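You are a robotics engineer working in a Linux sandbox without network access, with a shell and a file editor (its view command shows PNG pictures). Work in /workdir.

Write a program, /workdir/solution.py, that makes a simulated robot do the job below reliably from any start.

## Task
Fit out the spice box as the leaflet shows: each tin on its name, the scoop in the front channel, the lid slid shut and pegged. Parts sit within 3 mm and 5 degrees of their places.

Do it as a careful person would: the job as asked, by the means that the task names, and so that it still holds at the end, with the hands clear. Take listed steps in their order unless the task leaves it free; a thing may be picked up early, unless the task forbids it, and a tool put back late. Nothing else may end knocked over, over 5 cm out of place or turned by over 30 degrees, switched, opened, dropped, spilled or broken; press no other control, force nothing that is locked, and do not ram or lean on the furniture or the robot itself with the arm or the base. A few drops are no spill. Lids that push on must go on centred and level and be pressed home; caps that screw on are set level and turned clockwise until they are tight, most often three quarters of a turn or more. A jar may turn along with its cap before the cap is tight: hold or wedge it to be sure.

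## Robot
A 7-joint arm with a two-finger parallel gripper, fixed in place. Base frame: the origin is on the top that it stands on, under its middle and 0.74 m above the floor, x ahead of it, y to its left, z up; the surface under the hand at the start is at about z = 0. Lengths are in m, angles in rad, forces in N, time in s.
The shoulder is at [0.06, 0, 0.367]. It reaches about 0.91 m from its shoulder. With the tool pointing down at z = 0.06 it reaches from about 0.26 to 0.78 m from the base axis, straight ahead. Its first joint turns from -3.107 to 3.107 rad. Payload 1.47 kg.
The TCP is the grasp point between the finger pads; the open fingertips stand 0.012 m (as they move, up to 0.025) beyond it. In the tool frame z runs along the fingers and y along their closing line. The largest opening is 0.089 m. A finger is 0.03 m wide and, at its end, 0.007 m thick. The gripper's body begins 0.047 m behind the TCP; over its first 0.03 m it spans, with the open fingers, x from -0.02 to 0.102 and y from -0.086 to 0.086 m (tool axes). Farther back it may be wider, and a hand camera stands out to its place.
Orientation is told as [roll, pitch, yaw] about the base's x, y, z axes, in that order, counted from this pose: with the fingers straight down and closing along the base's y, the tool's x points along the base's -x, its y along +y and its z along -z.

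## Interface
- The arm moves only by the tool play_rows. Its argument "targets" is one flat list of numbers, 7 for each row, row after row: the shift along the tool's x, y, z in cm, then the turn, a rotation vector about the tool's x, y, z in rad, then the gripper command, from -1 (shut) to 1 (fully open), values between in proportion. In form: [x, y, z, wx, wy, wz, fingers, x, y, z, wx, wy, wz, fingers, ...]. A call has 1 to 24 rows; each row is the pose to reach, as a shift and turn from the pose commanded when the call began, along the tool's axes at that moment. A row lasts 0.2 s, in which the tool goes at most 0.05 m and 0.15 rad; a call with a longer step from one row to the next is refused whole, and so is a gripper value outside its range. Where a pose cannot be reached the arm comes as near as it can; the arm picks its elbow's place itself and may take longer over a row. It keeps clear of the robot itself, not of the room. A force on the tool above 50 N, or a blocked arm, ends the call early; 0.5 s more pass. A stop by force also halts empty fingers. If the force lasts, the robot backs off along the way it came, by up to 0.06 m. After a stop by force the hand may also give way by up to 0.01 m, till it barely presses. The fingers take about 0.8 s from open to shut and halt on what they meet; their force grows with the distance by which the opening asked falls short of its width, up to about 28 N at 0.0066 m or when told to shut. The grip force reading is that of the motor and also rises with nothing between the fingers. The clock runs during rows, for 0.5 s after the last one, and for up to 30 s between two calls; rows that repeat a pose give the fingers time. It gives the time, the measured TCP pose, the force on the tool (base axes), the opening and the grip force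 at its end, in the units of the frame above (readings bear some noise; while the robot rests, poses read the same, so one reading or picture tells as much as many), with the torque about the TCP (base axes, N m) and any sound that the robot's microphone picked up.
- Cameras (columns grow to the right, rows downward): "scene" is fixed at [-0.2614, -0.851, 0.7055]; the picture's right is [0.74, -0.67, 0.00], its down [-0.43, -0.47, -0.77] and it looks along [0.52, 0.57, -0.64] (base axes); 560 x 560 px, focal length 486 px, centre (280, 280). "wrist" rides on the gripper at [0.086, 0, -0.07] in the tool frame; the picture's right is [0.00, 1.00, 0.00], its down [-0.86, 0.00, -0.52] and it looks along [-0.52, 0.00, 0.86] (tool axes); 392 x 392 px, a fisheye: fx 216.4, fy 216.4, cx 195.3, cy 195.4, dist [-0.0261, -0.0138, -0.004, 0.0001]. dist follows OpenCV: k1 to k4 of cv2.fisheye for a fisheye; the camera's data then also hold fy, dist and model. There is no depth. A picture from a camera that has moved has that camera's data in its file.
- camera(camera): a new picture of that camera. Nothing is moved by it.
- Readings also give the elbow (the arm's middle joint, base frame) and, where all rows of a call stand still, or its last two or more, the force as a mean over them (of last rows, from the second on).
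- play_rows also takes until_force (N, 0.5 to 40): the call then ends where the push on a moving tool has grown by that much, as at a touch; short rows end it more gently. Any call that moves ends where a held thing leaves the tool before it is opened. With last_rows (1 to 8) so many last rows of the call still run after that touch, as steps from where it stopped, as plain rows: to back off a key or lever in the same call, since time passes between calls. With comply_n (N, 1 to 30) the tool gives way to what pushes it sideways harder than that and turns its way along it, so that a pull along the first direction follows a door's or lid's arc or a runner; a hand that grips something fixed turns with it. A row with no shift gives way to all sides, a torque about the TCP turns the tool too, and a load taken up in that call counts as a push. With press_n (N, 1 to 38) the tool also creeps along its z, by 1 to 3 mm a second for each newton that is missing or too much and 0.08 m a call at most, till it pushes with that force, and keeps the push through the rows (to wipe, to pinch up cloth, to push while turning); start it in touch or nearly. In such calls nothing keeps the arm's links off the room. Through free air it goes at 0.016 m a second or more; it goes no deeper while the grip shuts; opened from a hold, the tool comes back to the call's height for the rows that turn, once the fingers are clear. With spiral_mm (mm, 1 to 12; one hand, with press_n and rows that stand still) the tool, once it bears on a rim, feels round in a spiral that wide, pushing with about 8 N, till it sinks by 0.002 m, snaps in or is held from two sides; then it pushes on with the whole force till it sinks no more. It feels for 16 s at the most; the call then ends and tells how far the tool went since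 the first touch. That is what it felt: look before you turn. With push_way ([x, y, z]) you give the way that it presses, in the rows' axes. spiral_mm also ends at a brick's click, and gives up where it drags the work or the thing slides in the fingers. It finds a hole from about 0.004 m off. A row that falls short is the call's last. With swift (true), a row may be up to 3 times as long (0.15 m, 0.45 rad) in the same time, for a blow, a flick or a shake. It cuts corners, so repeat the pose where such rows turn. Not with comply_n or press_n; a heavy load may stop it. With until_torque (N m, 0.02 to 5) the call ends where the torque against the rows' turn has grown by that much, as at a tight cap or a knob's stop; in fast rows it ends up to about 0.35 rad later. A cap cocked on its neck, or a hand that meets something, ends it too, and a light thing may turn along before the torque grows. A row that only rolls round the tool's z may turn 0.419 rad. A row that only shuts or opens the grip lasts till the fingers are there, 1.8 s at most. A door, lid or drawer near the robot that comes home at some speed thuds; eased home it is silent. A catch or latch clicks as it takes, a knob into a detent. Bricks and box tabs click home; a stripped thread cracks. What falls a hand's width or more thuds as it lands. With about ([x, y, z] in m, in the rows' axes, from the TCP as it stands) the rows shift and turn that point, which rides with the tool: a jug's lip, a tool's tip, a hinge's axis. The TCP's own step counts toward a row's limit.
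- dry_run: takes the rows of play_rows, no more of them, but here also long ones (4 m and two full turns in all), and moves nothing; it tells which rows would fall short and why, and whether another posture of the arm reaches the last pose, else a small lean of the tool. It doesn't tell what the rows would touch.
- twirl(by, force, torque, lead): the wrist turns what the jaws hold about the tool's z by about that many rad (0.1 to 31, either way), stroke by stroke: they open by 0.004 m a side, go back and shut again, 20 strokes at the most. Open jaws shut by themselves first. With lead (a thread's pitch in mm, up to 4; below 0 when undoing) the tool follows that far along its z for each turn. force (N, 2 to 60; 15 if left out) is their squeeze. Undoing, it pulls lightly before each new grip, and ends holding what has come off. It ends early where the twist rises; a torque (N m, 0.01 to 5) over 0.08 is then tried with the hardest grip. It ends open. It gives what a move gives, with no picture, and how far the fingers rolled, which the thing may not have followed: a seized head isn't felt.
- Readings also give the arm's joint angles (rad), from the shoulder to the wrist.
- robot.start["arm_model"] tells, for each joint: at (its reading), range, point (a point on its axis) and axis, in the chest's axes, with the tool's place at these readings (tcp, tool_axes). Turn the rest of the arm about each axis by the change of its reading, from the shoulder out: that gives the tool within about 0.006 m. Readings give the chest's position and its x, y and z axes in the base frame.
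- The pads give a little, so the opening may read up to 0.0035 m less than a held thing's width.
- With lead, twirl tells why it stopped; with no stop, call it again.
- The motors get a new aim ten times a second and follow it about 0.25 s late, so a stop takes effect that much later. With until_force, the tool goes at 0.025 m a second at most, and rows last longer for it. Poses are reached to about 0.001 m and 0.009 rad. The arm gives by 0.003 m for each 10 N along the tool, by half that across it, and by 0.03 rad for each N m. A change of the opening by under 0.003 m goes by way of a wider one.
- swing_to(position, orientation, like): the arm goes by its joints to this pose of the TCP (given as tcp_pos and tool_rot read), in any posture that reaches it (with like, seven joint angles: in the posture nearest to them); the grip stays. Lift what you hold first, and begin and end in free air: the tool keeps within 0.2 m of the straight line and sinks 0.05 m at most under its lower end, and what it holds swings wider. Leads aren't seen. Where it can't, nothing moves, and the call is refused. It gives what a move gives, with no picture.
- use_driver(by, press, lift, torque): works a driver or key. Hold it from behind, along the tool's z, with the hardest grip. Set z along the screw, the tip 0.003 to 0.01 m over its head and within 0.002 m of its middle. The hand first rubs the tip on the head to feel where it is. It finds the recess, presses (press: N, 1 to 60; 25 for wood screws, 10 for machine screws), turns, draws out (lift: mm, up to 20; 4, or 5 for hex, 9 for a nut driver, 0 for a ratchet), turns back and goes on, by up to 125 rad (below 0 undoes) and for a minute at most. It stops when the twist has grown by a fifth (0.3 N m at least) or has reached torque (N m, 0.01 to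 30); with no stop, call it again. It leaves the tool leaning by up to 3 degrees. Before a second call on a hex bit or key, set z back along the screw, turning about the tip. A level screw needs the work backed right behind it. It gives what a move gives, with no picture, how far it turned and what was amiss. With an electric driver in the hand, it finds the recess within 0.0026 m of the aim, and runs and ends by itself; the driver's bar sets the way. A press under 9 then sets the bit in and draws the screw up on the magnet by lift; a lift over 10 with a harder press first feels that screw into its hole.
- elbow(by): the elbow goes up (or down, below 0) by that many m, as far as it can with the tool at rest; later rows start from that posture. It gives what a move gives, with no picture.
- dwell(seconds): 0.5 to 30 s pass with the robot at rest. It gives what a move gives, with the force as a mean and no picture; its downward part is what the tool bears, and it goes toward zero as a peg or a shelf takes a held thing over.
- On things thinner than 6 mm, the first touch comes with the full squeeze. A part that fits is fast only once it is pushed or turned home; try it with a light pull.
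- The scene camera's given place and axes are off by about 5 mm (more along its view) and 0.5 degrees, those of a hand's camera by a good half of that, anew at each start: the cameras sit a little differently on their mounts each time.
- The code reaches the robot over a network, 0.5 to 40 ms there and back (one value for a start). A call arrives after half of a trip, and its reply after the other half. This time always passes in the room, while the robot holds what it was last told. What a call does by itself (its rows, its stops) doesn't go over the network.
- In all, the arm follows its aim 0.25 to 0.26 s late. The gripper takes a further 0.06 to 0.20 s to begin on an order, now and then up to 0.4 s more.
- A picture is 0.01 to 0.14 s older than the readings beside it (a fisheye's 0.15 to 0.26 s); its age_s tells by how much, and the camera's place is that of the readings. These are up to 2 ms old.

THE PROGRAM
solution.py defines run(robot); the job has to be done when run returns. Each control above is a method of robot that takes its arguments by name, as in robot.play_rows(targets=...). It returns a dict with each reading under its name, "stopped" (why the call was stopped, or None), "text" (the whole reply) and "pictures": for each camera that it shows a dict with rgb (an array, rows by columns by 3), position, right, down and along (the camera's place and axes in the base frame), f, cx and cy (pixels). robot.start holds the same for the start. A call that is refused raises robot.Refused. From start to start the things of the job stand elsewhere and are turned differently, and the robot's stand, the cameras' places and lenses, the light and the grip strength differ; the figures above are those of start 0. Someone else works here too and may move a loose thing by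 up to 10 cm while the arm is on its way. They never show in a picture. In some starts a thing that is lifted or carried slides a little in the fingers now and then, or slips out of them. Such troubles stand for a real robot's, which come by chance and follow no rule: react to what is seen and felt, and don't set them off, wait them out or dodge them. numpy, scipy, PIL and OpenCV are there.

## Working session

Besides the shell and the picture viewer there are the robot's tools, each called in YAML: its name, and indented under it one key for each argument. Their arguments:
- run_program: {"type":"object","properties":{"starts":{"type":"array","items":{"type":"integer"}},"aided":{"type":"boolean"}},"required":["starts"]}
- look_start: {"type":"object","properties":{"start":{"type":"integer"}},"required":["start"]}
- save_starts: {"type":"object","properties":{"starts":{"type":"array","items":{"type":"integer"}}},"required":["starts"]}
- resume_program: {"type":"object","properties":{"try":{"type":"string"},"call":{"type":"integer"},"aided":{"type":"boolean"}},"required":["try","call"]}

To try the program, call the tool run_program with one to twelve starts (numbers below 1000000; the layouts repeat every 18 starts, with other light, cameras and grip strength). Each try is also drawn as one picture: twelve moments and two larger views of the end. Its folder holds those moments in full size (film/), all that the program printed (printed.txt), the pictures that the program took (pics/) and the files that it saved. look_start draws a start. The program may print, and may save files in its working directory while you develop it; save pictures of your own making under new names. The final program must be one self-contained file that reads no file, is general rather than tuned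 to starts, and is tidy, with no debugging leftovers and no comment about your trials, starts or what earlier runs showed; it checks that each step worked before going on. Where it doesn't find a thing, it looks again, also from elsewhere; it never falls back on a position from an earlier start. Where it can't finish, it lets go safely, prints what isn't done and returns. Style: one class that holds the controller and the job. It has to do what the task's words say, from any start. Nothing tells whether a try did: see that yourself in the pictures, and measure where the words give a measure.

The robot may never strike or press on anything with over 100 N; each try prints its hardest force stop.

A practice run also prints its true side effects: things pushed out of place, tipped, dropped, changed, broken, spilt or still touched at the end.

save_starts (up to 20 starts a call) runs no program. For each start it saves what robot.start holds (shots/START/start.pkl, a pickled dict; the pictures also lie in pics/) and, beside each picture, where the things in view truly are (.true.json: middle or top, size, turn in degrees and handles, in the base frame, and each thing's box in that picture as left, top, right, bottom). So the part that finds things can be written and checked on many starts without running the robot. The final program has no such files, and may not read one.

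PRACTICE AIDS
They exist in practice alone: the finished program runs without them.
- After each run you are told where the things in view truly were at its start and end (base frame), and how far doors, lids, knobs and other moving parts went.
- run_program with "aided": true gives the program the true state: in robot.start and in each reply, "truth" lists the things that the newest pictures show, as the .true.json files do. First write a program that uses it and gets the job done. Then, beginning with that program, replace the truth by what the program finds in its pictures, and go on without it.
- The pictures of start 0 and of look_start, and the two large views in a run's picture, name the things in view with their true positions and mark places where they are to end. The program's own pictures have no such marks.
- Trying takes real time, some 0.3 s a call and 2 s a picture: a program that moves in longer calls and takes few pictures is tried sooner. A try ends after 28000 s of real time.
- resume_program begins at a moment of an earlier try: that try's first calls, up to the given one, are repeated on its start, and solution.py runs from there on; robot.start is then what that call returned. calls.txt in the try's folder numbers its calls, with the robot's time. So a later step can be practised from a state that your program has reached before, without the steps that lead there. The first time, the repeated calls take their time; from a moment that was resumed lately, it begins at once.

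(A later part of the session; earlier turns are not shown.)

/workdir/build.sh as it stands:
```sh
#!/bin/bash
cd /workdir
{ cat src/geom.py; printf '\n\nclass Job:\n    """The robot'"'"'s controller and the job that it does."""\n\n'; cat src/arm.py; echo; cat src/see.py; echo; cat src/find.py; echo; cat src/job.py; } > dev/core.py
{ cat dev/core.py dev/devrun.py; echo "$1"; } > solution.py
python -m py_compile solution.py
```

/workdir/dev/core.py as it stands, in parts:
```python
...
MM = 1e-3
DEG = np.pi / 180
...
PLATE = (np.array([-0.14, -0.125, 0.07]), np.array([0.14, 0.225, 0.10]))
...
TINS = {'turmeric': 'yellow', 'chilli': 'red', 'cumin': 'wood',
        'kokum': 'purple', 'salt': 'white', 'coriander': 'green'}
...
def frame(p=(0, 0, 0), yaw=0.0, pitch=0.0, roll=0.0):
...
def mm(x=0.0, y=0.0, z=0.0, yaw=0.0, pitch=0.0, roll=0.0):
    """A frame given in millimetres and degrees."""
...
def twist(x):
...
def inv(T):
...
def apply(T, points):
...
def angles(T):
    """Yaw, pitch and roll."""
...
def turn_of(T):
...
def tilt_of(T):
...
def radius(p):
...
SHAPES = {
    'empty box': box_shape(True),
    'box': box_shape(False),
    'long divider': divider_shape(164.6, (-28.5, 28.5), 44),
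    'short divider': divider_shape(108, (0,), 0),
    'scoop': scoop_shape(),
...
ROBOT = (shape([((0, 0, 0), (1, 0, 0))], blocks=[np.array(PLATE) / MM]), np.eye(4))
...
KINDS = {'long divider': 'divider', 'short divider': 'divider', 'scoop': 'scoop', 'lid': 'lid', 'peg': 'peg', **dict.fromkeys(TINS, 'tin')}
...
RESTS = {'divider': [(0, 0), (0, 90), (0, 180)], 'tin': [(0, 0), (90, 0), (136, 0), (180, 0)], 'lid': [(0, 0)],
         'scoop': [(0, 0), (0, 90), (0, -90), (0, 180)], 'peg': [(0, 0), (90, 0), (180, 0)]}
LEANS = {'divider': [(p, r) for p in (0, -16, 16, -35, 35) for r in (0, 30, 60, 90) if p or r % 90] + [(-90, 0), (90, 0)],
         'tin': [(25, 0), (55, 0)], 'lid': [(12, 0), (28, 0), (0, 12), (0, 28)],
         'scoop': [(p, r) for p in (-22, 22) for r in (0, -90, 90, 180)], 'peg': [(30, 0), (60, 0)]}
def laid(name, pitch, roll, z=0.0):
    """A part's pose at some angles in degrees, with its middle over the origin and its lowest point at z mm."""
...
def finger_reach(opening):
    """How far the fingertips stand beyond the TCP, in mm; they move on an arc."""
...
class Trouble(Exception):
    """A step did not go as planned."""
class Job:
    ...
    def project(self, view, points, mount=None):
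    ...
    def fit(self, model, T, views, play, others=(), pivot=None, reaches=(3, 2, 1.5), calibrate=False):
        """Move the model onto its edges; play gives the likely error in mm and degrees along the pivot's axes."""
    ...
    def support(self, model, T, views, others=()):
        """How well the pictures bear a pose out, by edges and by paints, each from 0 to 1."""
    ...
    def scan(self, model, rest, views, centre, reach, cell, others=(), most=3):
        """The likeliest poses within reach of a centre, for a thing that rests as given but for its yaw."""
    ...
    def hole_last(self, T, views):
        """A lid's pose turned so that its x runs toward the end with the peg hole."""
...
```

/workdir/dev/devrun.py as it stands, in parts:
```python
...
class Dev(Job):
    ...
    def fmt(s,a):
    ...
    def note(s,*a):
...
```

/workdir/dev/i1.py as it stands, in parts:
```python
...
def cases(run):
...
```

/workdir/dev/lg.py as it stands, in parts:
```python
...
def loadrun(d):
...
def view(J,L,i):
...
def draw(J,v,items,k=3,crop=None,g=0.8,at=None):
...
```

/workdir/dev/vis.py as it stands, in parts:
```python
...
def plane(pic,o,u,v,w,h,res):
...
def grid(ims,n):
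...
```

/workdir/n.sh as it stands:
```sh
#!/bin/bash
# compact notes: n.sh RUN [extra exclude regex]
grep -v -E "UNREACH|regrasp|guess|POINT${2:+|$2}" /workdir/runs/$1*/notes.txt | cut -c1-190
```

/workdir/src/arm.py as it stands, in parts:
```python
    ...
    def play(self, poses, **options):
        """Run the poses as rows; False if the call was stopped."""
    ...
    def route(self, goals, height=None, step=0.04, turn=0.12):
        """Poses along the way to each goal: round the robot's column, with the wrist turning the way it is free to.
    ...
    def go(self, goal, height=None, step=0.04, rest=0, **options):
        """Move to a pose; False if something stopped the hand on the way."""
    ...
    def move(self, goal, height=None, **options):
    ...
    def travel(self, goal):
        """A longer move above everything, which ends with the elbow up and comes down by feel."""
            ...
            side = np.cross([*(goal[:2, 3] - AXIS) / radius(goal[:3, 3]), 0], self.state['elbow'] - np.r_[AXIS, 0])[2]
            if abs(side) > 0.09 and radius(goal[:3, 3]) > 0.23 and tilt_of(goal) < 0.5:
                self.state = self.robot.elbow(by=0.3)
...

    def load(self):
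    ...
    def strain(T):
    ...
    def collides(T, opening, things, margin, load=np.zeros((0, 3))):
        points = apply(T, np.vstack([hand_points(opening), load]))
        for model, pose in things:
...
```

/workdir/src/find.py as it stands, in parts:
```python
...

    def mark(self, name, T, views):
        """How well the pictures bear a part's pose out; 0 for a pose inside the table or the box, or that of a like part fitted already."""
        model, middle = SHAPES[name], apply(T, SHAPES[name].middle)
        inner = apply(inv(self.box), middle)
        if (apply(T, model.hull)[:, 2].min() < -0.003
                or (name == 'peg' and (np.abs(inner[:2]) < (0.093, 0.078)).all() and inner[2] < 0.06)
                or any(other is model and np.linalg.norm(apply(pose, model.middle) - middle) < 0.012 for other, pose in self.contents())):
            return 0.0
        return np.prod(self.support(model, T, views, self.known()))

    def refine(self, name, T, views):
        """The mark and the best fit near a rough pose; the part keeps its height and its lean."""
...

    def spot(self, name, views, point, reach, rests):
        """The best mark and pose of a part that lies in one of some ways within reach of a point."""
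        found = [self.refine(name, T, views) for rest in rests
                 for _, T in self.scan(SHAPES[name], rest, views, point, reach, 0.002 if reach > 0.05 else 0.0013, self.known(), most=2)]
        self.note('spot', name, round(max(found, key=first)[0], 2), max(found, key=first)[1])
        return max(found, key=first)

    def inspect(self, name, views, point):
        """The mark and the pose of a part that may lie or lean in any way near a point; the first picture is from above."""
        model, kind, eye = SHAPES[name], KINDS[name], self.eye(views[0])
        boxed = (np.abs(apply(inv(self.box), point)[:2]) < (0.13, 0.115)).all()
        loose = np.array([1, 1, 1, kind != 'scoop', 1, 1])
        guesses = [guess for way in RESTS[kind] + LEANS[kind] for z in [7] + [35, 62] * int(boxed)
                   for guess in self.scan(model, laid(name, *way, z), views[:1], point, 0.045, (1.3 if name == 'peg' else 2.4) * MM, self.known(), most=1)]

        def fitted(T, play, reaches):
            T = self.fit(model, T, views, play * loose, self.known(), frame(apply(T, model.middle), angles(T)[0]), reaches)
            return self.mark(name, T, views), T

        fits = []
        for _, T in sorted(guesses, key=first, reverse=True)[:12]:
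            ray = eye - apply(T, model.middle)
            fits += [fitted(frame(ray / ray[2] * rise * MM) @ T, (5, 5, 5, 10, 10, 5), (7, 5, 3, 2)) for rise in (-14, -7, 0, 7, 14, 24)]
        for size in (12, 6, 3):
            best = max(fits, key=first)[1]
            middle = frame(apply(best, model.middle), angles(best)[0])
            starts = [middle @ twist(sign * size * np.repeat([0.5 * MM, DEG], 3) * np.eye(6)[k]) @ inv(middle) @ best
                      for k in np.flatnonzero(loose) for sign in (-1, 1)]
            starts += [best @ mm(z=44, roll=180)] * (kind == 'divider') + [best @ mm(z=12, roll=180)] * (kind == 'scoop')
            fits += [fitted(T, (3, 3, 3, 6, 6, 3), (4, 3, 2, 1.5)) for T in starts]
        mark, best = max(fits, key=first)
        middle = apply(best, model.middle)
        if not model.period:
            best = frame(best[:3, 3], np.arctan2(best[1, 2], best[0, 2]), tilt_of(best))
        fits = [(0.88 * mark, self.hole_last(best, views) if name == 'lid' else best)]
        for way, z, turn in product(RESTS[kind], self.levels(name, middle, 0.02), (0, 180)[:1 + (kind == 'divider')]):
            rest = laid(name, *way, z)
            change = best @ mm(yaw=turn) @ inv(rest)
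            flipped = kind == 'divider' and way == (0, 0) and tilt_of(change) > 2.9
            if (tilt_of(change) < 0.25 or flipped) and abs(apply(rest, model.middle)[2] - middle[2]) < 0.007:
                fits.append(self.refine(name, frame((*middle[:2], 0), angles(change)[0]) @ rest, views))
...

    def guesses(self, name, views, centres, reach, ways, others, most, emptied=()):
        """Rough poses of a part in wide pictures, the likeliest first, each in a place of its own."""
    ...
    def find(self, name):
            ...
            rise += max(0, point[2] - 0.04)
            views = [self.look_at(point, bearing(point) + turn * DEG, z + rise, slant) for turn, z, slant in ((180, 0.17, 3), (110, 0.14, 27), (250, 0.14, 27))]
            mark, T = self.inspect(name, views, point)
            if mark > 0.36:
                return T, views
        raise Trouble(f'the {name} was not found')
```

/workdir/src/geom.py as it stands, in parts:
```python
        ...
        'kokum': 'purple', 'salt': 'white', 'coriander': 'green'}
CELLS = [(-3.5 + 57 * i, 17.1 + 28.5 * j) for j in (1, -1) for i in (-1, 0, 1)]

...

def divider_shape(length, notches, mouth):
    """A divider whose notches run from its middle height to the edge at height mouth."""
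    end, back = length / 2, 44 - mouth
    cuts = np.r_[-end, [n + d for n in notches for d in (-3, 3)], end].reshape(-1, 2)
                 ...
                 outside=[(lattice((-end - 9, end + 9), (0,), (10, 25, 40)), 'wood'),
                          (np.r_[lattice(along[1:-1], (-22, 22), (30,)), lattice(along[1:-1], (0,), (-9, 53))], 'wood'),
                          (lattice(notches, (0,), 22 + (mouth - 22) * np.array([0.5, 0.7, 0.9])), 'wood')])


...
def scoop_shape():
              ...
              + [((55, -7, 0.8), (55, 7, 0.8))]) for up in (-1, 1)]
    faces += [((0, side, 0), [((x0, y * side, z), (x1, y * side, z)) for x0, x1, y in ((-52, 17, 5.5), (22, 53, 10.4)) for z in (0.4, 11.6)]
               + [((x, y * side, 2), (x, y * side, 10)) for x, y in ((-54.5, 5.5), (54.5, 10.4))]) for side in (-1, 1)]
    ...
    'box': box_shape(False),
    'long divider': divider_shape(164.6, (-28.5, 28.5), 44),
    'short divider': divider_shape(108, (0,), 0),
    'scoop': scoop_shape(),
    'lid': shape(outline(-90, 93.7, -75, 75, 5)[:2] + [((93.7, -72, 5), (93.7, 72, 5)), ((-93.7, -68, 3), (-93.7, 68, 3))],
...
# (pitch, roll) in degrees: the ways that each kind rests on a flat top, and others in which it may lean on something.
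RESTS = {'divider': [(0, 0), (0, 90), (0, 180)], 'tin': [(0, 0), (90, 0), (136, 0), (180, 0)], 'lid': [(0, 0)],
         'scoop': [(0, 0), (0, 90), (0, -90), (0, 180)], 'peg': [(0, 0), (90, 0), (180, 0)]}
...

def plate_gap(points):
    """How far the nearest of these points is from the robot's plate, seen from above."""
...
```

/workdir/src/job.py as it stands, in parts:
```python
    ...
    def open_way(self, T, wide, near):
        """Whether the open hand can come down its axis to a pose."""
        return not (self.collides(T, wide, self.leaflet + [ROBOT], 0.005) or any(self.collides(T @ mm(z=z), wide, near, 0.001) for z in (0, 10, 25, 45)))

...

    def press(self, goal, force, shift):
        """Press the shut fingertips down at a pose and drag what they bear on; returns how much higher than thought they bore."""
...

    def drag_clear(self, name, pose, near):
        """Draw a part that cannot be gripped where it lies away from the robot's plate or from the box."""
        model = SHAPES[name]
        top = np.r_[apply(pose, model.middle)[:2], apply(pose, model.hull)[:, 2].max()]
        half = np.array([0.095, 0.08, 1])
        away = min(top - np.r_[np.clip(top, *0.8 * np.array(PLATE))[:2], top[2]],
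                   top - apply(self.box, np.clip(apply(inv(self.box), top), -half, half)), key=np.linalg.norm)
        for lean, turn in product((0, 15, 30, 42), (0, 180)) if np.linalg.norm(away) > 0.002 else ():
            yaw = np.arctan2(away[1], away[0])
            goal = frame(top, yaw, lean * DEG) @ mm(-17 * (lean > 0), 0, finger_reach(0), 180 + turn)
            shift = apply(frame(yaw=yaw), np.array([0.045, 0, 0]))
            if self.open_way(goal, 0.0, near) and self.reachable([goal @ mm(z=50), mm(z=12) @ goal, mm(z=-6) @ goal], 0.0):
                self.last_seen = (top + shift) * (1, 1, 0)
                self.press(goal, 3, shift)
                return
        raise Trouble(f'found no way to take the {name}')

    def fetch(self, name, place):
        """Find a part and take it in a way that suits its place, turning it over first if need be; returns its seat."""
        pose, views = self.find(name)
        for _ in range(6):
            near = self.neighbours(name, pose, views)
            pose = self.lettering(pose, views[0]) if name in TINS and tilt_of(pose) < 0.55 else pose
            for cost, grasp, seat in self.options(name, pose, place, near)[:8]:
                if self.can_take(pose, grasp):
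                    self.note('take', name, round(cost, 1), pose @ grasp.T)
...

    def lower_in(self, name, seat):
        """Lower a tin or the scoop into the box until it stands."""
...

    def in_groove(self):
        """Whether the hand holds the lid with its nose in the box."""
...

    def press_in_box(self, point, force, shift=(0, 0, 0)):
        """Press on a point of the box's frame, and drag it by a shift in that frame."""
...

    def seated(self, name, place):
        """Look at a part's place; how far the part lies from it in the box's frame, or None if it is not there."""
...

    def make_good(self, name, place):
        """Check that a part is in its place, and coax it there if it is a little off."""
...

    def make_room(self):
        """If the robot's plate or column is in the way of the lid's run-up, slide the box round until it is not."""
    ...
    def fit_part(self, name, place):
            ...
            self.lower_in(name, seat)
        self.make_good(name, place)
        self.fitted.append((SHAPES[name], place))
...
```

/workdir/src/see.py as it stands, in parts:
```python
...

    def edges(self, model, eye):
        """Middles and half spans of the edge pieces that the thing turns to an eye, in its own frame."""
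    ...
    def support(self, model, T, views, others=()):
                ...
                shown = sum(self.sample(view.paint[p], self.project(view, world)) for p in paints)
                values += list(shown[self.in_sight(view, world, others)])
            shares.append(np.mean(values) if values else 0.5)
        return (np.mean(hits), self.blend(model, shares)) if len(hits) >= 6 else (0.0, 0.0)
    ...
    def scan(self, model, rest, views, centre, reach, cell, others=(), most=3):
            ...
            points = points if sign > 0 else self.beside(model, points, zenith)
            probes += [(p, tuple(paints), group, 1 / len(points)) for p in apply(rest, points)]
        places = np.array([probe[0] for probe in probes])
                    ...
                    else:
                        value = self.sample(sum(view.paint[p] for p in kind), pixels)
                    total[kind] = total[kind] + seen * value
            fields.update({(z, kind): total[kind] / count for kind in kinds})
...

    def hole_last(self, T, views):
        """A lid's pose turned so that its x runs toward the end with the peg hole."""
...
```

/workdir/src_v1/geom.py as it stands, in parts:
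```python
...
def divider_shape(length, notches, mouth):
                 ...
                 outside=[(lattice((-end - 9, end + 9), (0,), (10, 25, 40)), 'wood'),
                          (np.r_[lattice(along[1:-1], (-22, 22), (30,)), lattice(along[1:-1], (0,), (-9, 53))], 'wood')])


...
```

```bash
cd /workdir && python - <<'E'
s=open('src/job.py').read()
old=s[s.index("    def press(self, goal"):s.index("    def fetch(self")]
new='''    def drag_clear(self, name, pose, near):
        """Hook the shut fingers behind a part that cannot be gripped where it lies, and draw it away from the robot's plate or the box."""
        model, half = SHAPES[name], np.array([0.095, 0.08, 1])
        heights = apply(pose, model.hull)[:, 2]
        point = np.r_[apply(pose, model.middle)[:2], max(heights.max() - 0.009, heights.min() + 0.001)]
        away = min(point - np.r_[np.clip(point, *0.8 * np.array(PLATE))[:2], point[2]],
                   point - apply(self.box, np.clip(apply(inv(self.box), point), -half, half)), key=np.linalg.norm)
        start = frame(point, np.arctan2(away[1], away[0]))
        for lean in (0, 15, 30, 36, 42) if np.linalg.norm(away) > 0.002 else ():
            hooks = [start @ mm(-back, pitch=lean) @ mm(-15, 0, finger_reach(0), 180) for back in range(4, 60, 2)]
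            hook = next((mm(*-2 * start[:3, 0]) @ T for T in hooks if self.open_way(T, 0.0, near + [(model, pose)])), None)
            if hook is not None and self.reachable([hook @ mm(z=50), hook], 0.0):
                break
        else:
            raise Trouble(f'found no way to take the {name}')
        self.opening, self.last_seen = 0.0, (point + 0.04 * start[:3, 0]) * (1, 1, 0)
        self.travel(hook @ mm(z=50))
        self.settle(hook @ mm(z=22))
        if self.touch(hook, 2, 0.002):
            self.move(mm(z=1) @ self.hand)
        self.note('hook', hook, self.hand)
        self.touch(mm(*55 * start[:3, 0]) @ self.hand, 8)
        self.move(mm(*-4 * start[:3, 0], ) @ self.hand @ mm(z=40), step=0.012)

'''.replace("start[:3, 0], )","start[:3, 0])")
s=s.replace(old,new)
old=s[s.index("    def press_in_box("):s.index("    def seated(")]
new='''    def press(self, point, force, shift=(0, 0, 0)):
        """Press the shut fingertips on a point of the box's frame and drag them by a shift; returns how much higher than the point they bore."""
        stands = [self.box @ frame(point, yaw) @ mm(z=finger_reach(0)) for yaw in (0, np.pi)]
        goal = min(stands, key=lambda T: self.strain(T) + 0.1 * turn_of(inv(self.hand) @ T))
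        self.opening = 0.0
        self.travel(goal @ mm(z=45))
        self.settle(goal @ mm(z=12))
        self.touch(goal @ mm(z=-3), force, 0.002)
        high = (self.hand - goal)[2, 3]
        self.note('press', round(high / MM, 1), np.round(np.array(shift) / MM, 1), self.state['ft_force'])
        if np.any(shift) and high < 0.004:
            end = frame(self.box[:3, :3] @ shift) @ self.hand
            self.play([self.hand] * 4 + self.route([end], step=0.0015)[:18] + [end] * 2, press_n=force)
        self.move(self.hand @ mm(z=50), step=0.012)
        return high

'''
s=s.replace(old,new)
old=s[s.index("    def make_good("):s.index("    def make_room(")]
new='''    def make_good(self, name, place, seat):
        """Check that a part is in its place, and bring it there if it is a little off."""
        if name == 'peg':
            if abs(self.press(apply(place, np.array([0, 0, 36 * MM])), 8)) > 0.0035:
                raise Trouble('the peg is not home')
            return
        for tries_left in (2, 1, 0):
            off = self.seated(name, place)
            if off is None:
                raise Trouble(f'the {name} is not in its place')
            if 'divider' in name or np.linalg.norm(off) < (0.0018 if tries_left else 0.0028):
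                return
            if tries_left and name == 'scoop':
                self.press(apply(place, MM * np.array([-25, 1, 12])) + (off[0], 1.5 * max(0, off[1]), 0), 4, -1.5 * off)
            elif tries_left:
                self.take(name, self.box @ frame(off) @ seat, self.grasp)
                (self.slide_lid if name == 'lid' else self.set_down)(seat)
        raise Trouble(f'the {name} does not stay in its place')

'''
s=s.replace(old,new)
old=s[s.index("    def lower_in("):s.index("    def in_groove(")]
new='''    def set_down(self, aim):
        """Shift a part that stands near its seat right over it, and let it go."""
        self.move(mm(z=1.2) @ self.hand)
        self.settle(self.hand_for(frame((0, 0, self.depth_left(aim))) @ aim), 0.3 * MM)
        self.touch(mm(z=-3) @ self.hand, 1.2, 0.001)
        self.let_go()

    def lower_in(self, name, seat):
        """Lower a tin or the scoop into the box until it stands."""
        self.line_up(mm(z=75 if name in TINS else 48) @ seat)
        self.settle(self.hand_for(mm(z=54 if name in TINS else 26) @ seat), 0.6 * MM)
        aim = self.feel_down(seat, 0.008, 1.5 if name in TINS else 0.8)
        if np.abs((self.held_pose() - aim)[:2, 3]).max() > 0.6 * MM:
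            self.set_down(aim)
        else:
            self.let_go()

'''
s=s.replace(old,new)
s=s.replace("self.make_good(name, place)","self.make_good(name, place, seat)")
s=s.replace("""        return not (self.collides(T, wide, self.leaflet + [ROBOT], 0.005) or any(""","""        return not (self.collides(T, wide, self.leaflet, 0.005) or self.collides(T, wide, [ROBOT], 0.01)
                    or any(""")
open('src/job.py','w').write(s)

s=open('src/arm.py').read()
s=s.replace("radius(goal[:3, 3]) > 0.23 and tilt_of(goal) < 0.5","radius((goal @ mm(z=250))[:3, 3]) > 0.23 and tilt_of(goal) < 0.5")
open('src/arm.py','w').write(s)

s=open('src/find.py').read()
old=s[s.index("    def spot("):s.index("    def guesses(")]
new='''    def spot(self, name, views, point, reach, rests):
        """The best mark and pose of a part that lies in one of some ways within reach of a point; the right way up is the likeliest."""
        cell = 0.002 if reach > 0.04 else 0.0013
        rough = [guess for rest in rests for guess in self.scan(SHAPES[name], rest, views, point, reach, cell, self.known(), most=2)]
        found = [self.refine(name, T, views) for _, T in sorted(rough, key=first, reverse=True)[:6]]
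        mark, T = max(found, key=lambda fit: fit[0] * (1 - 0.1 * (name != 'peg' and tilt_of(fit[1]) > 0.5)))
        self.note('spot', name, round(mark, 2), T)
        return mark, T

    def inspect(self, name, views, point):
        """The mark and the pose of a part that may lie or lean in any way near a point; the first picture is from above."""
        model, kind, eye = SHAPES[name], KINDS[name], self.eye(views[0])
        resting = self.spot(name, views, point, 0.045, [laid(name, *way, z) for way in RESTS[kind] for z in self.levels(name, point, 0.03)])
        if resting[0] > 0.65:
            return resting
        boxed = (np.abs(apply(inv(self.box), point)[:2]) < (0.14, 0.125)).all()
        loose = np.array([1, 1, 1, kind != 'scoop', 1, 1])
        guesses = [guess for way in RESTS[kind] + LEANS[kind] for z in [7] + [35, 62] * int(boxed)
                   for guess in self.scan(model, laid(name, *way, z), views[:1], point, 0.045, (1.3 if name == 'peg' else 2.4) * MM, self.known(), most=1)]

        def fitted(T, play, reaches):
            T = self.fit(model, T, views, play * loose, self.known(), frame(apply(T, model.middle), angles(T)[0]), reaches)
            return self.mark(name, T, views), T

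        fits = [resting]
        for _, T in sorted(guesses, key=first, reverse=True)[:12]:
            ray = eye - apply(T, model.middle)
            fits += [fitted(frame(ray / ray[2] * rise * MM) @ T, (5, 5, 5, 10, 10, 5), (7, 5, 3, 2)) for rise in (-14, -7, 0, 7, 14, 24)]
        for size in (12, 6, 3):
            best = max(fits, key=first)[1]
            middle = frame(apply(best, model.middle), angles(best)[0])
            starts = [middle @ twist(sign * size * np.repeat([0.5 * MM, DEG], 3) * np.eye(6)[k]) @ inv(middle) @ best
                      for k in np.flatnonzero(loose) for sign in (-1, 1)]
            starts += [best @ mm(z=2 * model.middle[2] / MM, roll=180)] * (kind in ('divider', 'scoop'))
            fits += [fitted(T, (3, 3, 3, 6, 6, 3), (4, 3, 2, 1.5)) for T in starts]
        mark, best = max(fits, key=first)
        if not model.period:
            best = frame(best[:3, 3], np.arctan2(best[1, 2], best[0, 2]), tilt_of(best))
        mark, best = max(resting, (mark * (0.88 if boxed else 0.72), self.hole_last(best, views) if name == 'lid' else best), key=first)
        self.note('inspect', name, round(mark, 2), best)
        return mark, best

'''
s=s.replace(old,new)
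open('src/find.py','w').write(s)
E
./build.sh "GIVE_UP=2; RESUME=('019_start0',448)"
cat > dev/t1.py <<'E'
exec(open('/workdir/dev/sc.py').read().rsplit('if __name__',1)[0])
J,L=loadrun('027_start0'); J.note=lambda *a:0
P=pickle.load(open('runs/027_start0/points.pkl','rb'))[448]; J.boards=P['boards']
for k in (2,6,14,27):
    J.box=L[k]['box']; V=[view(J,L,k+i) for i in range(3)]; t=[t for t in L[k]['truth'] if 'scoop' in t['name']][0]; t0=time.time()
    mark,T=J.inspect('scoop',V,np.array(t['centre'])+(0.005,0.005,0)); print(t['centre'],'%.2f'%mark,fmt(T),'%.0fs'%(time.time()-t0))
E
python dev/t1.py; python dev/i1.py
```

```text
[0.168, -0.022, 0.022] 0.57 <169.6 -21.9 28.0|-86.5 0.0 180.0> 9s
[0.168, -0.022, 0.022] 0.43 <173.7 -25.5 36.2|-93.7 13.4 179.7> 8s
[0.168, -0.022, 0.022] 0.41 <173.2 -23.2 35.1|-93.6 13.1 179.7> 8s
[0.177, -0.022, 0.022] 0.38 <175.4 -21.5 16.0|-84.4 0.0 0.0> 6s
016_start3 15 long divider guess [25, 27] 0.23 [ 0.7 -0.7  0.3] tilt 91 90 1 32s
      <-62.5 13.2 22.0|30.0 0.0 -90.0> <265.5 364.2 80.2|-92.6 -7.7 0.7> 0.044 0.056 land 5.1 <-0.0 -4.6 145.6|90.0 53.0 -0.0> 2s
016_start8 15 long divider guess [0, 31] 0.47 [-0.   0.4  0. ] tilt 180 0 1 33s
      <-88.0 -0.0 1.4|0.0 40.0 180.0> <446.9 113.0 42.6|-179.6 -40.0 0.0> 0.0048 0.0168 land 5.0 <-20.6 20.8 169.3|-171.7 49.5 10.8> 3s
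016_start8 21 short divider guess [28, 98] 0.39 [ 0.9  0.7 -6.6] tilt 90 72 1 14s
      <5.4 15.0 22.0|-140.0 0.0 90.0> <434.8 27.2 27.4|-88.7 40.0 0.0> 0.044 0.056 land 4.7 <0.0 9.0 50.3|-90.0 -43.0 0.0> 1s
016_start8 27 short divider guess [81, 56] 0.10 [ 20.7 -53.4  31.7] tilt 12 35 1 23s
      <18.4 0.0 35.8|0.0 10.0 0.0> <345.6 142.7 108.0|172.7 -1.9 -2.8> 0.0048 0.0168 land 0.0 <18.4 0.0 35.8|0.0 10.0 0.0> 2s
016_start8 39 chilli guess [1, 36] 0.77 [-0.5  1.3 -0.1] tilt 0 0 1 2s
      <0.0 0.0 59.0|-120.0 0.0 0.0> <354.5 279.3 69.0|-120.0 0.0 0.0> 0.014 0.026 land 0.0 <0.0 0.0 59.0|-120.0 0.0 0.0> 7s
016_start8 117 scoop guess [1, 30] 0.47 [ 0.2  2.2 -5. ] tilt 0 26 1 9s
      <-11.0 0.0 20.0|180.0 0.0 0.0> <222.4 549.2 30.0|-141.6 0.0 0.0> 0.012 0.024 land 0.4 <-8.6 0.0 30.7|180.0 -10.0 0.0> 2s
016_start8 123 lid guess [6, 97] 0.38 [-0.2  0.8  0. ] tilt 16 16 0 7s
      <-2.4 0.0 34.8|0.0 -10.0 0.0> <325.5 41.3 69.3|-97.8 5.7 -0.5> 0.021 0.033 land 0.0 <-2.4 0.0 34.8|0.0 -10.0 0.0> 1s
```

```bash
cd /workdir && python - <<'E'
s=open('src/geom.py').read()
s=s.replace("""    faces += [((0, side, 0),""","""    faces += [((0, 0, 1), outline(23.4, 48, -7.9, 7.9, 12)[:3])]
    faces += [((0, side, 0),""")
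open('src/geom.py','w').write(s)
s=open('src/find.py').read()
s=s.replace("(1 - 0.1 * (name != 'peg' and tilt_of(fit[1]) > 0.5))","(1 - 0.18 * (name != 'peg' and tilt_of(fit[1]) > 2.8))")
s=s.replace("""        if resting[0] > 0.65:
            return resting
        boxed = (np.abs(apply(inv(self.box), point)[:2]) < (0.14, 0.125)).all()
""","""        boxed = (np.abs(apply(inv(self.box), point)[:2]) < (0.14, 0.125)).all()
        if resting[0] > (0.65 if boxed else 0.5):
            return resting
""")
open('src/find.py','w').write(s)
E
./build.sh "GIVE_UP=2; RESUME=('019_start0',448)"; python dev/t1.py
cat > dev/t2.py <<'E'
exec(open('/workdir/dev/i1.py').read().rsplit('if __name__',1)[0])
ims=[]
for run,sel in (('016_start3',(15,)),('016_start8',(15,21,27))):
    for J,name,V,p,t,i,q in cases(run):
        if i not in sel: continue
        m=SHAPES[name]; mark,T=J.inspect(name,V[1:],p); print(name,t,fmt(T),'%.2f'%mark,np.round(J.support(m,T,V[1:],J.known()),2))
        pickle.dump(T,open(f'/workdir/v/T{run}_{i}.pkl','wb'))
        for v in V[1:]: ims.append(draw(J,v,[(m,T)],k=2,crop=240,g=0.6,at=J.project(v,np.array(t['centre']))))
cv2.imwrite('v/a.png',grid(ims,3))
E
python dev/t2.py
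```

```text
[0.168, -0.022, 0.022] 0.57 <169.6 -21.9 28.0|-86.5 0.0 180.0> 2s
[0.168, -0.022, 0.022] 0.43 <173.7 -25.5 36.2|-93.7 13.4 179.7> 10s
[0.168, -0.022, 0.022] 0.41 <173.2 -23.2 35.1|-93.6 13.1 179.7> 9s
[0.177, -0.022, 0.022] 0.42 <175.3 -21.6 16.0|-84.5 0.0 0.0> 8s
long divider {'name': 'long divider', 'centre': [0.263, 0.312, 0.044], 'size': [0.165, 0.005, 0.044], 'yaw': -92.0, 'tilt': 90, 'foot_top_z': [0.01, 0.078]} <285.7 310.4 44.5|-92.2 22.3 90.7> 0.23 [0.86 0.31]
long divider {'name': 'long divider', 'centre': [0.359, 0.112, 0.022], 'size': [0.165, 0.005, 0.044], 'yaw': 0.0, 'tilt': 0, 'foot_top_z': [0.0, 0.044]} <359.0 112.4 44.0|-179.6 0.0 180.0> 0.47 [0.92 0.51]
short divider {'name': 'short divider', 'centre': [0.434, 0.021, 0.019], 'size': [0.108, 0.005, 0.044], 'yaw': -88.0, 'tilt': 72, 'foot_top_z': [0.01, 0.028]} <412.9 21.2 12.4|91.3 0.0 90.0> 0.39 [0.73 0.53]
short divider {'name': 'short divider', 'centre': [0.34, 0.195, 0.059], 'size': [0.108, 0.005, 0.044], 'yaw': 180.0, 'tilt': 35, 'foot_top_z': [0.01, 0.108]} <356.3 143.3 69.2|173.2 -11.9 -2.9> 0.10 [0.48 0.23]
```

View /workdir/v/a.png

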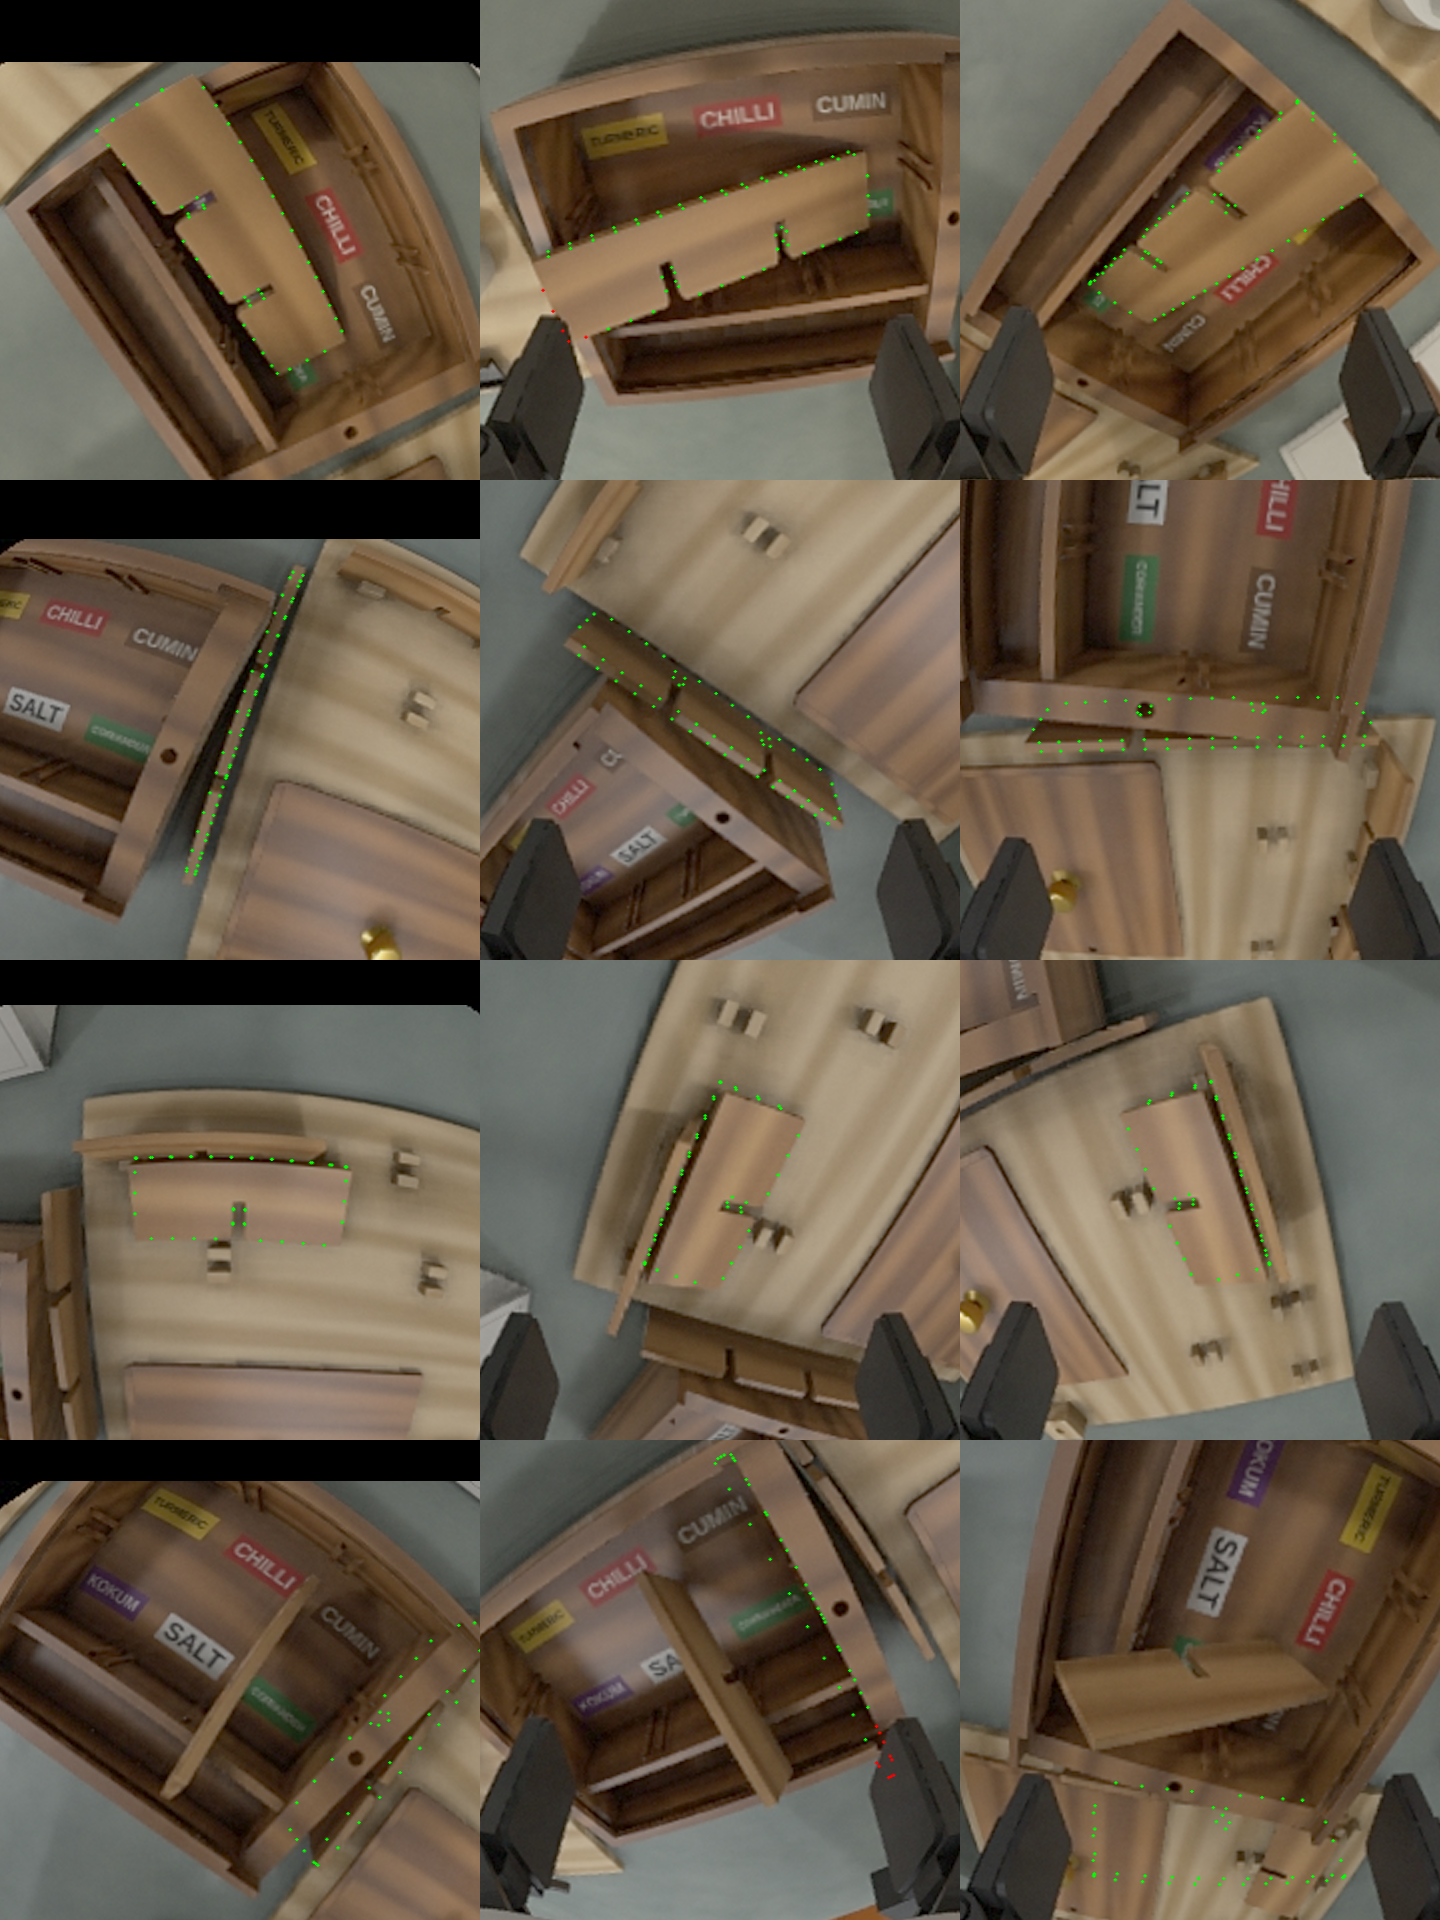

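```bash
cd /workdir && python - <<'E'
s=open('src/geom.py').read()
s=s.replace("""                          (np.r_[lattice(along[1:-1], (-22, 22), (30,)), lattice(along[1:-1], (0,), (-9, 53))], 'wood'),
                          (lattice(notches, (0,), 22 + (mouth - 22) * np.array([0.5, 0.7, 0.9])), 'wood')])
""","""                          (np.r_[lattice(along[1:-1], (-22, 22), (30,)), lattice(along[1:-1], (0,), (-9, 53))], 'wood')])
""")
s=s.replace("def divider_shape(length, notches, mouth):\n    \"\"\"A divider whose notches run from its middle height to the edge at height mouth.\"\"\"\n","def divider_shape(length, notches, mouth):\n")
s=s.replace("""    'long divider': divider_shape(164.6, (-28.5, 28.5), 44),
    'short divider': divider_shape(108, (0,), 0),
""","""    **{name: divider_shape(*measures) for name, measures in DIVIDERS.items()},
""")
s=s.replace("CELLS = [(-3.5","""# Each divider's length, the places of its notches and the height of the edge that they open to, in mm.
DIVIDERS = {'long divider': (164.6, (-28.5, 28.5), 44), 'short divider': (108, (0,), 0)}
CELLS = [(-3.5""")
s=s.replace("RESTS = {'divider': [(0, 0), (0, 90), (0, 180)],","RESTS = {'divider': [(0, 0), (0, 90)],")
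s=s.replace("""def plate_gap(""",'''def within(points, things, margin):
    """Which points lie inside the things, these being grown by a margin."""
    out = np.zeros(len(points), bool)
    for model, pose in things:
        local = apply(inv(pose), points)
        for low, high in model.blocks:
            out |= ((local > low - margin) & (local < high + margin)).all(1)
        for r, z0, z1 in model.drums:
            out |= (np.hypot(*local[:, :2].T) < r + margin) & (local[:, 2] > z0 - margin) & (local[:, 2] < z1 + margin)
    return out


def plate_gap(''')
open('src/geom.py','w').write(s)

s=open('src/arm.py').read()
old=s[s.index("        points = apply(T, np.vstack([hand_points(opening), load]))"):]
s=s.replace(old,"        return within(apply(T, np.vstack([hand_points(opening), load])), things, margin).any()\n")
open('src/arm.py','w').write(s)

s=open('src/see.py').read()
s=s.replace('''    def edges(self, model, eye):''','''    def backed(self, view, points, others):
        """Which points are seen against one of the other things, so that their paint tells nothing."""
        eye, out = self.eye(view), np.zeros(points.shape[:-1], bool)
        for model, T in others:
            out |= self.hidden(apply(inv(T), eye), apply(inv(T), eye + 2 * (points - eye)), model.blocks, model.drums)
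        return out

    def edges(self, model, eye):''')
s=s.replace("""                values += list(shown[self.in_sight(view, world, others)])
""","""                shown[self.backed(view, world, others if sign < 0 else ())] = 0.2
                values += list(shown[self.in_sight(view, world, others)])
""")
s=s.replace("probes += [(p, tuple(paints), group, 1 / len(points))","probes += [(p, (sign, *paints), group, 1 / len(points))")
s=s.replace("""                        value = self.sample(sum(view.paint[p] for p in kind), pixels)
""","""                        value = self.sample(sum(view.paint[p] for p in kind[1:]), pixels)
                        if kind[0] < 0:
                            value[cv2.resize(self.backed(view, plane[::3, ::3], others).astype(np.uint8), plane.shape[:2]) > 0] = 0.2
""")
s=s.replace('''    def hole_last(self''','''    def notches_right(self, name, T, views):
        """A divider's pose, turned over if its notches show on the other edge."""
        _, notches, mouth = DIVIDERS[name]
        spots = np.r_[lattice(notches, (-2.4, 2.4), 22 + (mouth - 22) * np.array([0.4, 0.6, 0.8])), lattice(notches, (0,), (mouth,))]
        trios = MM * (spots[:, None] + lattice((-7, 0, 7), (0,), (0,)))

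        def contrast(pose):
            gaps = [0]
            for view in views:
                clear = ~self.hidden(apply(inv(pose), self.eye(view)), trios, SHAPES[name].blocks) & self.in_sight(view, apply(pose, trios), self.known())
                hue = self.sample(view.hue, self.project(view, apply(pose, trios)))[clear.all(1)]
                gaps += list(np.linalg.norm(hue[:, ::2] - hue[:, 1:2], axis=2).min(1))
            return np.mean(gaps) * (1.3 if tilt_of(pose) < 0.5 else 1)
        self.note('notches', round(contrast(T), 3), round(contrast(T @ mm(z=44, roll=180)), 3))
        return max(T, T @ mm(z=44, roll=180), key=contrast)

    def hole_last(self''')
open('src/see.py','w').write(s)

s=open('src/find.py').read()
old=s[s.index("    def mark("):s.index("    def refine(")]
new='''    def mark(self, name, T, views):
        """How well the pictures bear a part's pose out; 0 for a pose inside the table, the box or a part that is fitted already."""
        model, inner = SHAPES[name], apply(inv(self.box) @ T, SHAPES[name].middle)
        if (apply(T, model.hull)[:, 2].min() < -0.003 or within(apply(T, model.spots[0][0]), self.known(), 0.0005).mean() > 0.25
                or (name == 'peg' and (np.abs(inner[:2]) < (0.093, 0.078)).all() and inner[2] < 0.06)):
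            return 0.0
        return np.prod(self.support(model, T, views, self.known()))

'''
s=s.replace(old,new)
s=s.replace("if resting[0] > (0.65 if boxed else 0.5):","if resting[0] > (0.5 if name == 'scoop' and not boxed else 0.65):")
s=s.replace("(mark * (0.88 if boxed else 0.72),","(mark * (0.7 if name == 'scoop' and not boxed else 0.9),")
s=s.replace("""            if mark > 0.36:
                return T, views
""","""            if mark > 0.36:
                return self.notches_right(name, T, views) if name in DIVIDERS else T, views
""")
open('src/find.py','w').write(s)
E
./build.sh "GIVE_UP=2; RESUME=('019_start0',448)"
sed -i "s/mark,T=J.inspect(name,V\[1:\],p); print/t0=time.time(); mark,T=J.inspect(name,V[1:],p); J.note=print; T=J.notches_right(name,T,V[1:]); J.note=lambda *a:0; print(round(time.time()-t0)); print/" dev/t2.py; python dev/t2.py | cut -c1-260
```

```text
notches 1.017 0.032
26
long divider {'name': 'long divider', 'centre': [0.263, 0.312, 0.044], 'size': [0.165, 0.005, 0.044], 'yaw': -92.0, 'tilt': 90, 'foot_top_z': [0.01, 0.078]} <285.7 310.4 44.6|-92.2 22.3 90.8> 0.60 [0.86 0.77]
notches 0.849 0.145
4
long divider {'name': 'long divider', 'centre': [0.359, 0.112, 0.022], 'size': [0.165, 0.005, 0.044], 'yaw': 0.0, 'tilt': 0, 'foot_top_z': [0.0, 0.044]} <358.9 112.4 0.0|0.4 0.0 0.0> 0.83 [0.96 0.86]
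notches 0.652 0.036
11
short divider {'name': 'short divider', 'centre': [0.434, 0.021, 0.019], 'size': [0.108, 0.005, 0.044], 'yaw': -88.0, 'tilt': 72, 'foot_top_z': [0.01, 0.028]} <413.3 21.4 16.7|91.6 -0.7 89.7> 0.46 [0.86 0.59]
notches 0.033 0.468
22
short divider {'name': 'short divider', 'centre': [0.34, 0.195, 0.059], 'size': [0.108, 0.005, 0.044], 'yaw': 180.0, 'tilt': 35, 'foot_top_z': [0.01, 0.108]} <328.4 197.5 41.7|-0.3 34.6 4.5> 0.56 [0.83 0.74]
```

```bash
cd /workdir && sed -i 's/((180, 0.17, 3), (110, 0.14, 27), (250, 0.14, 27))/((180, 0.17, 3), (130, 0.14, 27), (230, 0.14, 27))/' src/find.py && ./build.sh "GIVE_UP=2; RESUME=('019_start0',448)"
```

```text
(no output)
```

resume_program:
  try: "019_start0"
  call: 448
  aided: true

```text
start 0: the program ran to its end; ended at 829 s after 91 calls; force stops 0; side effects: none; picture: runs/029_start0/film.png
truly, at the start (base frame, m): spice box middle [0.28, -0.307, 0.035], turned -90.0 degrees; long divider middle [0.301, -0.572, 0.032], turned -90.0 degrees; short divider middle [0.361, -0.502, 0.032], turned -90.0 degrees; short divider middle [0.36, -0.642, 0.032], turned -90.0 degrees; turmeric tin middle [0.25, -0.016, 0.033], turned -70.0 degrees; chilli tin middle [0.341, -0.092, 0.033], turned -88.0 degrees; cumin tin middle [0.244, 0.066, 0.033], turned -79.0 degrees; kokum tin middle [0.335, -0.01, 0.033], turned -97.0 degrees; salt tin middle [0.248, -0.112, 0.033], turned -107.0 degrees; coriander tin middle [0.329, 0.072, 0.033], turned -106.0 degrees; spice scoop middle [0.165, -0.022, 0.022], turned -86.0 degrees; sliding lid middle [0.164, -0.547, 0.024], turned -90.0 degrees; lid peg middle [0.155, -0.681, 0.029], turned -90.0 degrees; spice box leaflet middle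 [0.566, -0.187, 0.133], turned -94.0 degrees; tin board middle [0.26, -0.015, 0.008], turned -86.0 degrees
truly, at the end (base frame, m): spice box middle [0.281, -0.307, 0.035], turned -90.0 degrees; long divider middle [0.297, -0.304, 0.032], turned -90.0 degrees; short divider middle [0.298, -0.332, 0.032], turned 0.0 degrees; short divider middle [0.298, -0.276, 0.032], turned 0.0 degrees; turmeric tin middle [0.326, -0.247, 0.033], turned -85.0 degrees; chilli tin middle [0.324, -0.305, 0.033], turned -94.0 degrees; cumin tin middle [0.326, -0.362, 0.033], turned -85.0 degrees; kokum tin middle [0.269, -0.247, 0.033], turned -93.0 degrees; salt tin middle [0.269, -0.305, 0.033], turned -83.0 degrees; coriander tin middle [0.27, -0.36, 0.033], turned -94.0 degrees; spice scoop middle [0.165, -0.023, 0.022], turned -86.0 degrees; sliding lid middle [0.164, -0.547, 0.024], turned -90.0 degrees; lid peg middle [0.155, -0.681, 0.029], turned -90.0 degrees; tin board middle [0.26, -0.015, 0.008], turned -86.0 degrees; spice box leaflet middle [0.566, -0.187, 0.133], turned -94.0 degrees
Mishap: found no way to take the scoop.
Mishap: found no way to take the scoop.
fitted 9
```

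```bash
cd /workdir && ./n.sh 029 | head -70
```

```text
 620 c451 v0 spot scoop 0.72 <167.8 -22.9 16.0|-86.0 0.0 0.0>
 642 c461 v0 hook <157.4 -23.2 47.6|180.0 -42.0 0.0> <165.5 -23.4 57.1|-179.8 -42.0 0.1>
 673 c479 v4 spot scoop 0.43 <166.6 -22.3 16.0|-87.2 0.0 0.0>
 673 c479 v4 inspect scoop 0.43 <166.6 -22.3 16.0|-87.2 0.0 0.0>
 703 c486 v4 hook <156.2 -22.6 47.6|180.0 -42.0 0.0> <164.3 -22.4 57.6|179.8 -42.2 0.3>
 732 c502 v8 spot scoop 0.37 <152.3 -25.5 26.4|-87.0 0.0 -90.0>
 732 c502 v8 inspect scoop 0.37 <152.3 -25.5 26.4|-87.0 0.0 -90.0>
 732 c502 v8 TROUBLE found no way to take the scoop
 772 c509 v9 spot scoop 0.78 <167.5 -22.3 16.0|-86.4 0.0 0.0>
 799 c522 v9 hook <157.1 -22.5 47.6|180.0 -42.0 0.0> <165.2 -21.9 57.4|-179.9 -42.2 -0.2>
 829 c539 v13 spot scoop 0.42 <164.9 -21.8 26.4|-85.4 0.0 90.0>
 829 c539 v13 inspect scoop 0.42 <164.9 -21.8 26.4|-85.4 0.0 90.0>
 829 c539 v13 TROUBLE found no way to take the scoop
```

```bash
cd /workdir && grep UNREACH runs/029_start0/notes.txt | grep -E "\-(15|30|36|42)\.0 " | cut -c1-230 | head -3; python - <<'E'
s=open('src/job.py').read()
s=s.replace("self.reachable([hook @ mm(z=50), hook], 0.0)","self.reachable([mm(z=7) @ hook @ mm(z=50), mm(z=7) @ hook, hook], 0.0)")
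s=s.replace("""        self.travel(hook @ mm(z=50))
        self.settle(hook @ mm(z=22))
        if self.touch(hook, 2, 0.002):
""","""        self.travel(mm(z=7) @ hook @ mm(z=50))
        self.settle(mm(z=7) @ hook @ mm(z=15))
        if self.touch(mm(z=7) @ hook, 2, 0.002) or self.touch(hook, 2, 0.002):
""")
open('src/job.py','w').write(s)
s=open('src/find.py').read()
s=s.replace("(1 - 0.18 * (name != 'peg' and tilt_of(fit[1]) > 2.8))","(1 - 0.18 * (name != 'peg' and tilt_of(fit[1]) > 1))")
open('src/find.py','w').write(s)
E
./build.sh "GIVE_UP=1; RESUME=('019_start0',448)"
```

```text
(no output)
```

resume_program:
  try: "019_start0"
  call: 448
  aided: true

```text
start 0: the program ran to its end; ended at 999 s after 301 calls; force stops 0; side effects: none; picture: runs/030_start0/film.png
truly, at the start (base frame, m): spice box middle [0.28, -0.307, 0.035], turned -90.0 degrees; long divider middle [0.301, -0.572, 0.032], turned -90.0 degrees; short divider middle [0.361, -0.502, 0.032], turned -90.0 degrees; short divider middle [0.36, -0.642, 0.032], turned -90.0 degrees; turmeric tin middle [0.25, -0.016, 0.033], turned -70.0 degrees; chilli tin middle [0.341, -0.092, 0.033], turned -88.0 degrees; cumin tin middle [0.244, 0.066, 0.033], turned -79.0 degrees; kokum tin middle [0.335, -0.01, 0.033], turned -97.0 degrees; salt tin middle [0.248, -0.112, 0.033], turned -107.0 degrees; coriander tin middle [0.329, 0.072, 0.033], turned -106.0 degrees; spice scoop middle [0.165, -0.022, 0.022], turned -86.0 degrees; sliding lid middle [0.164, -0.547, 0.024], turned -90.0 degrees; lid peg middle [0.155, -0.681, 0.029], turned -90.0 degrees; spice box leaflet middle [0.566, -0.187, 0.133], turned -94.0 degrees; tin board middle [0.26, -0.015, 0.008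], turned -86.0 degrees
truly, at the end (base frame, m): spice box middle [0.28, -0.307, 0.035], turned -90.0 degrees; sliding lid middle [0.281, -0.309, 0.072], turned -90.0 degrees; lid peg middle [0.281, -0.394, 0.061], turned 55.0 degrees; divider board middle [0.236, -0.571, 0.016], turned -90.0 degrees; spice box leaflet middle [0.566, -0.187, 0.133], turned -94.0 degrees; tin board middle [0.26, -0.015, 0.008], turned -86.0 degrees
The spice box is fitted out, shut and pegged.
fitted 12
```

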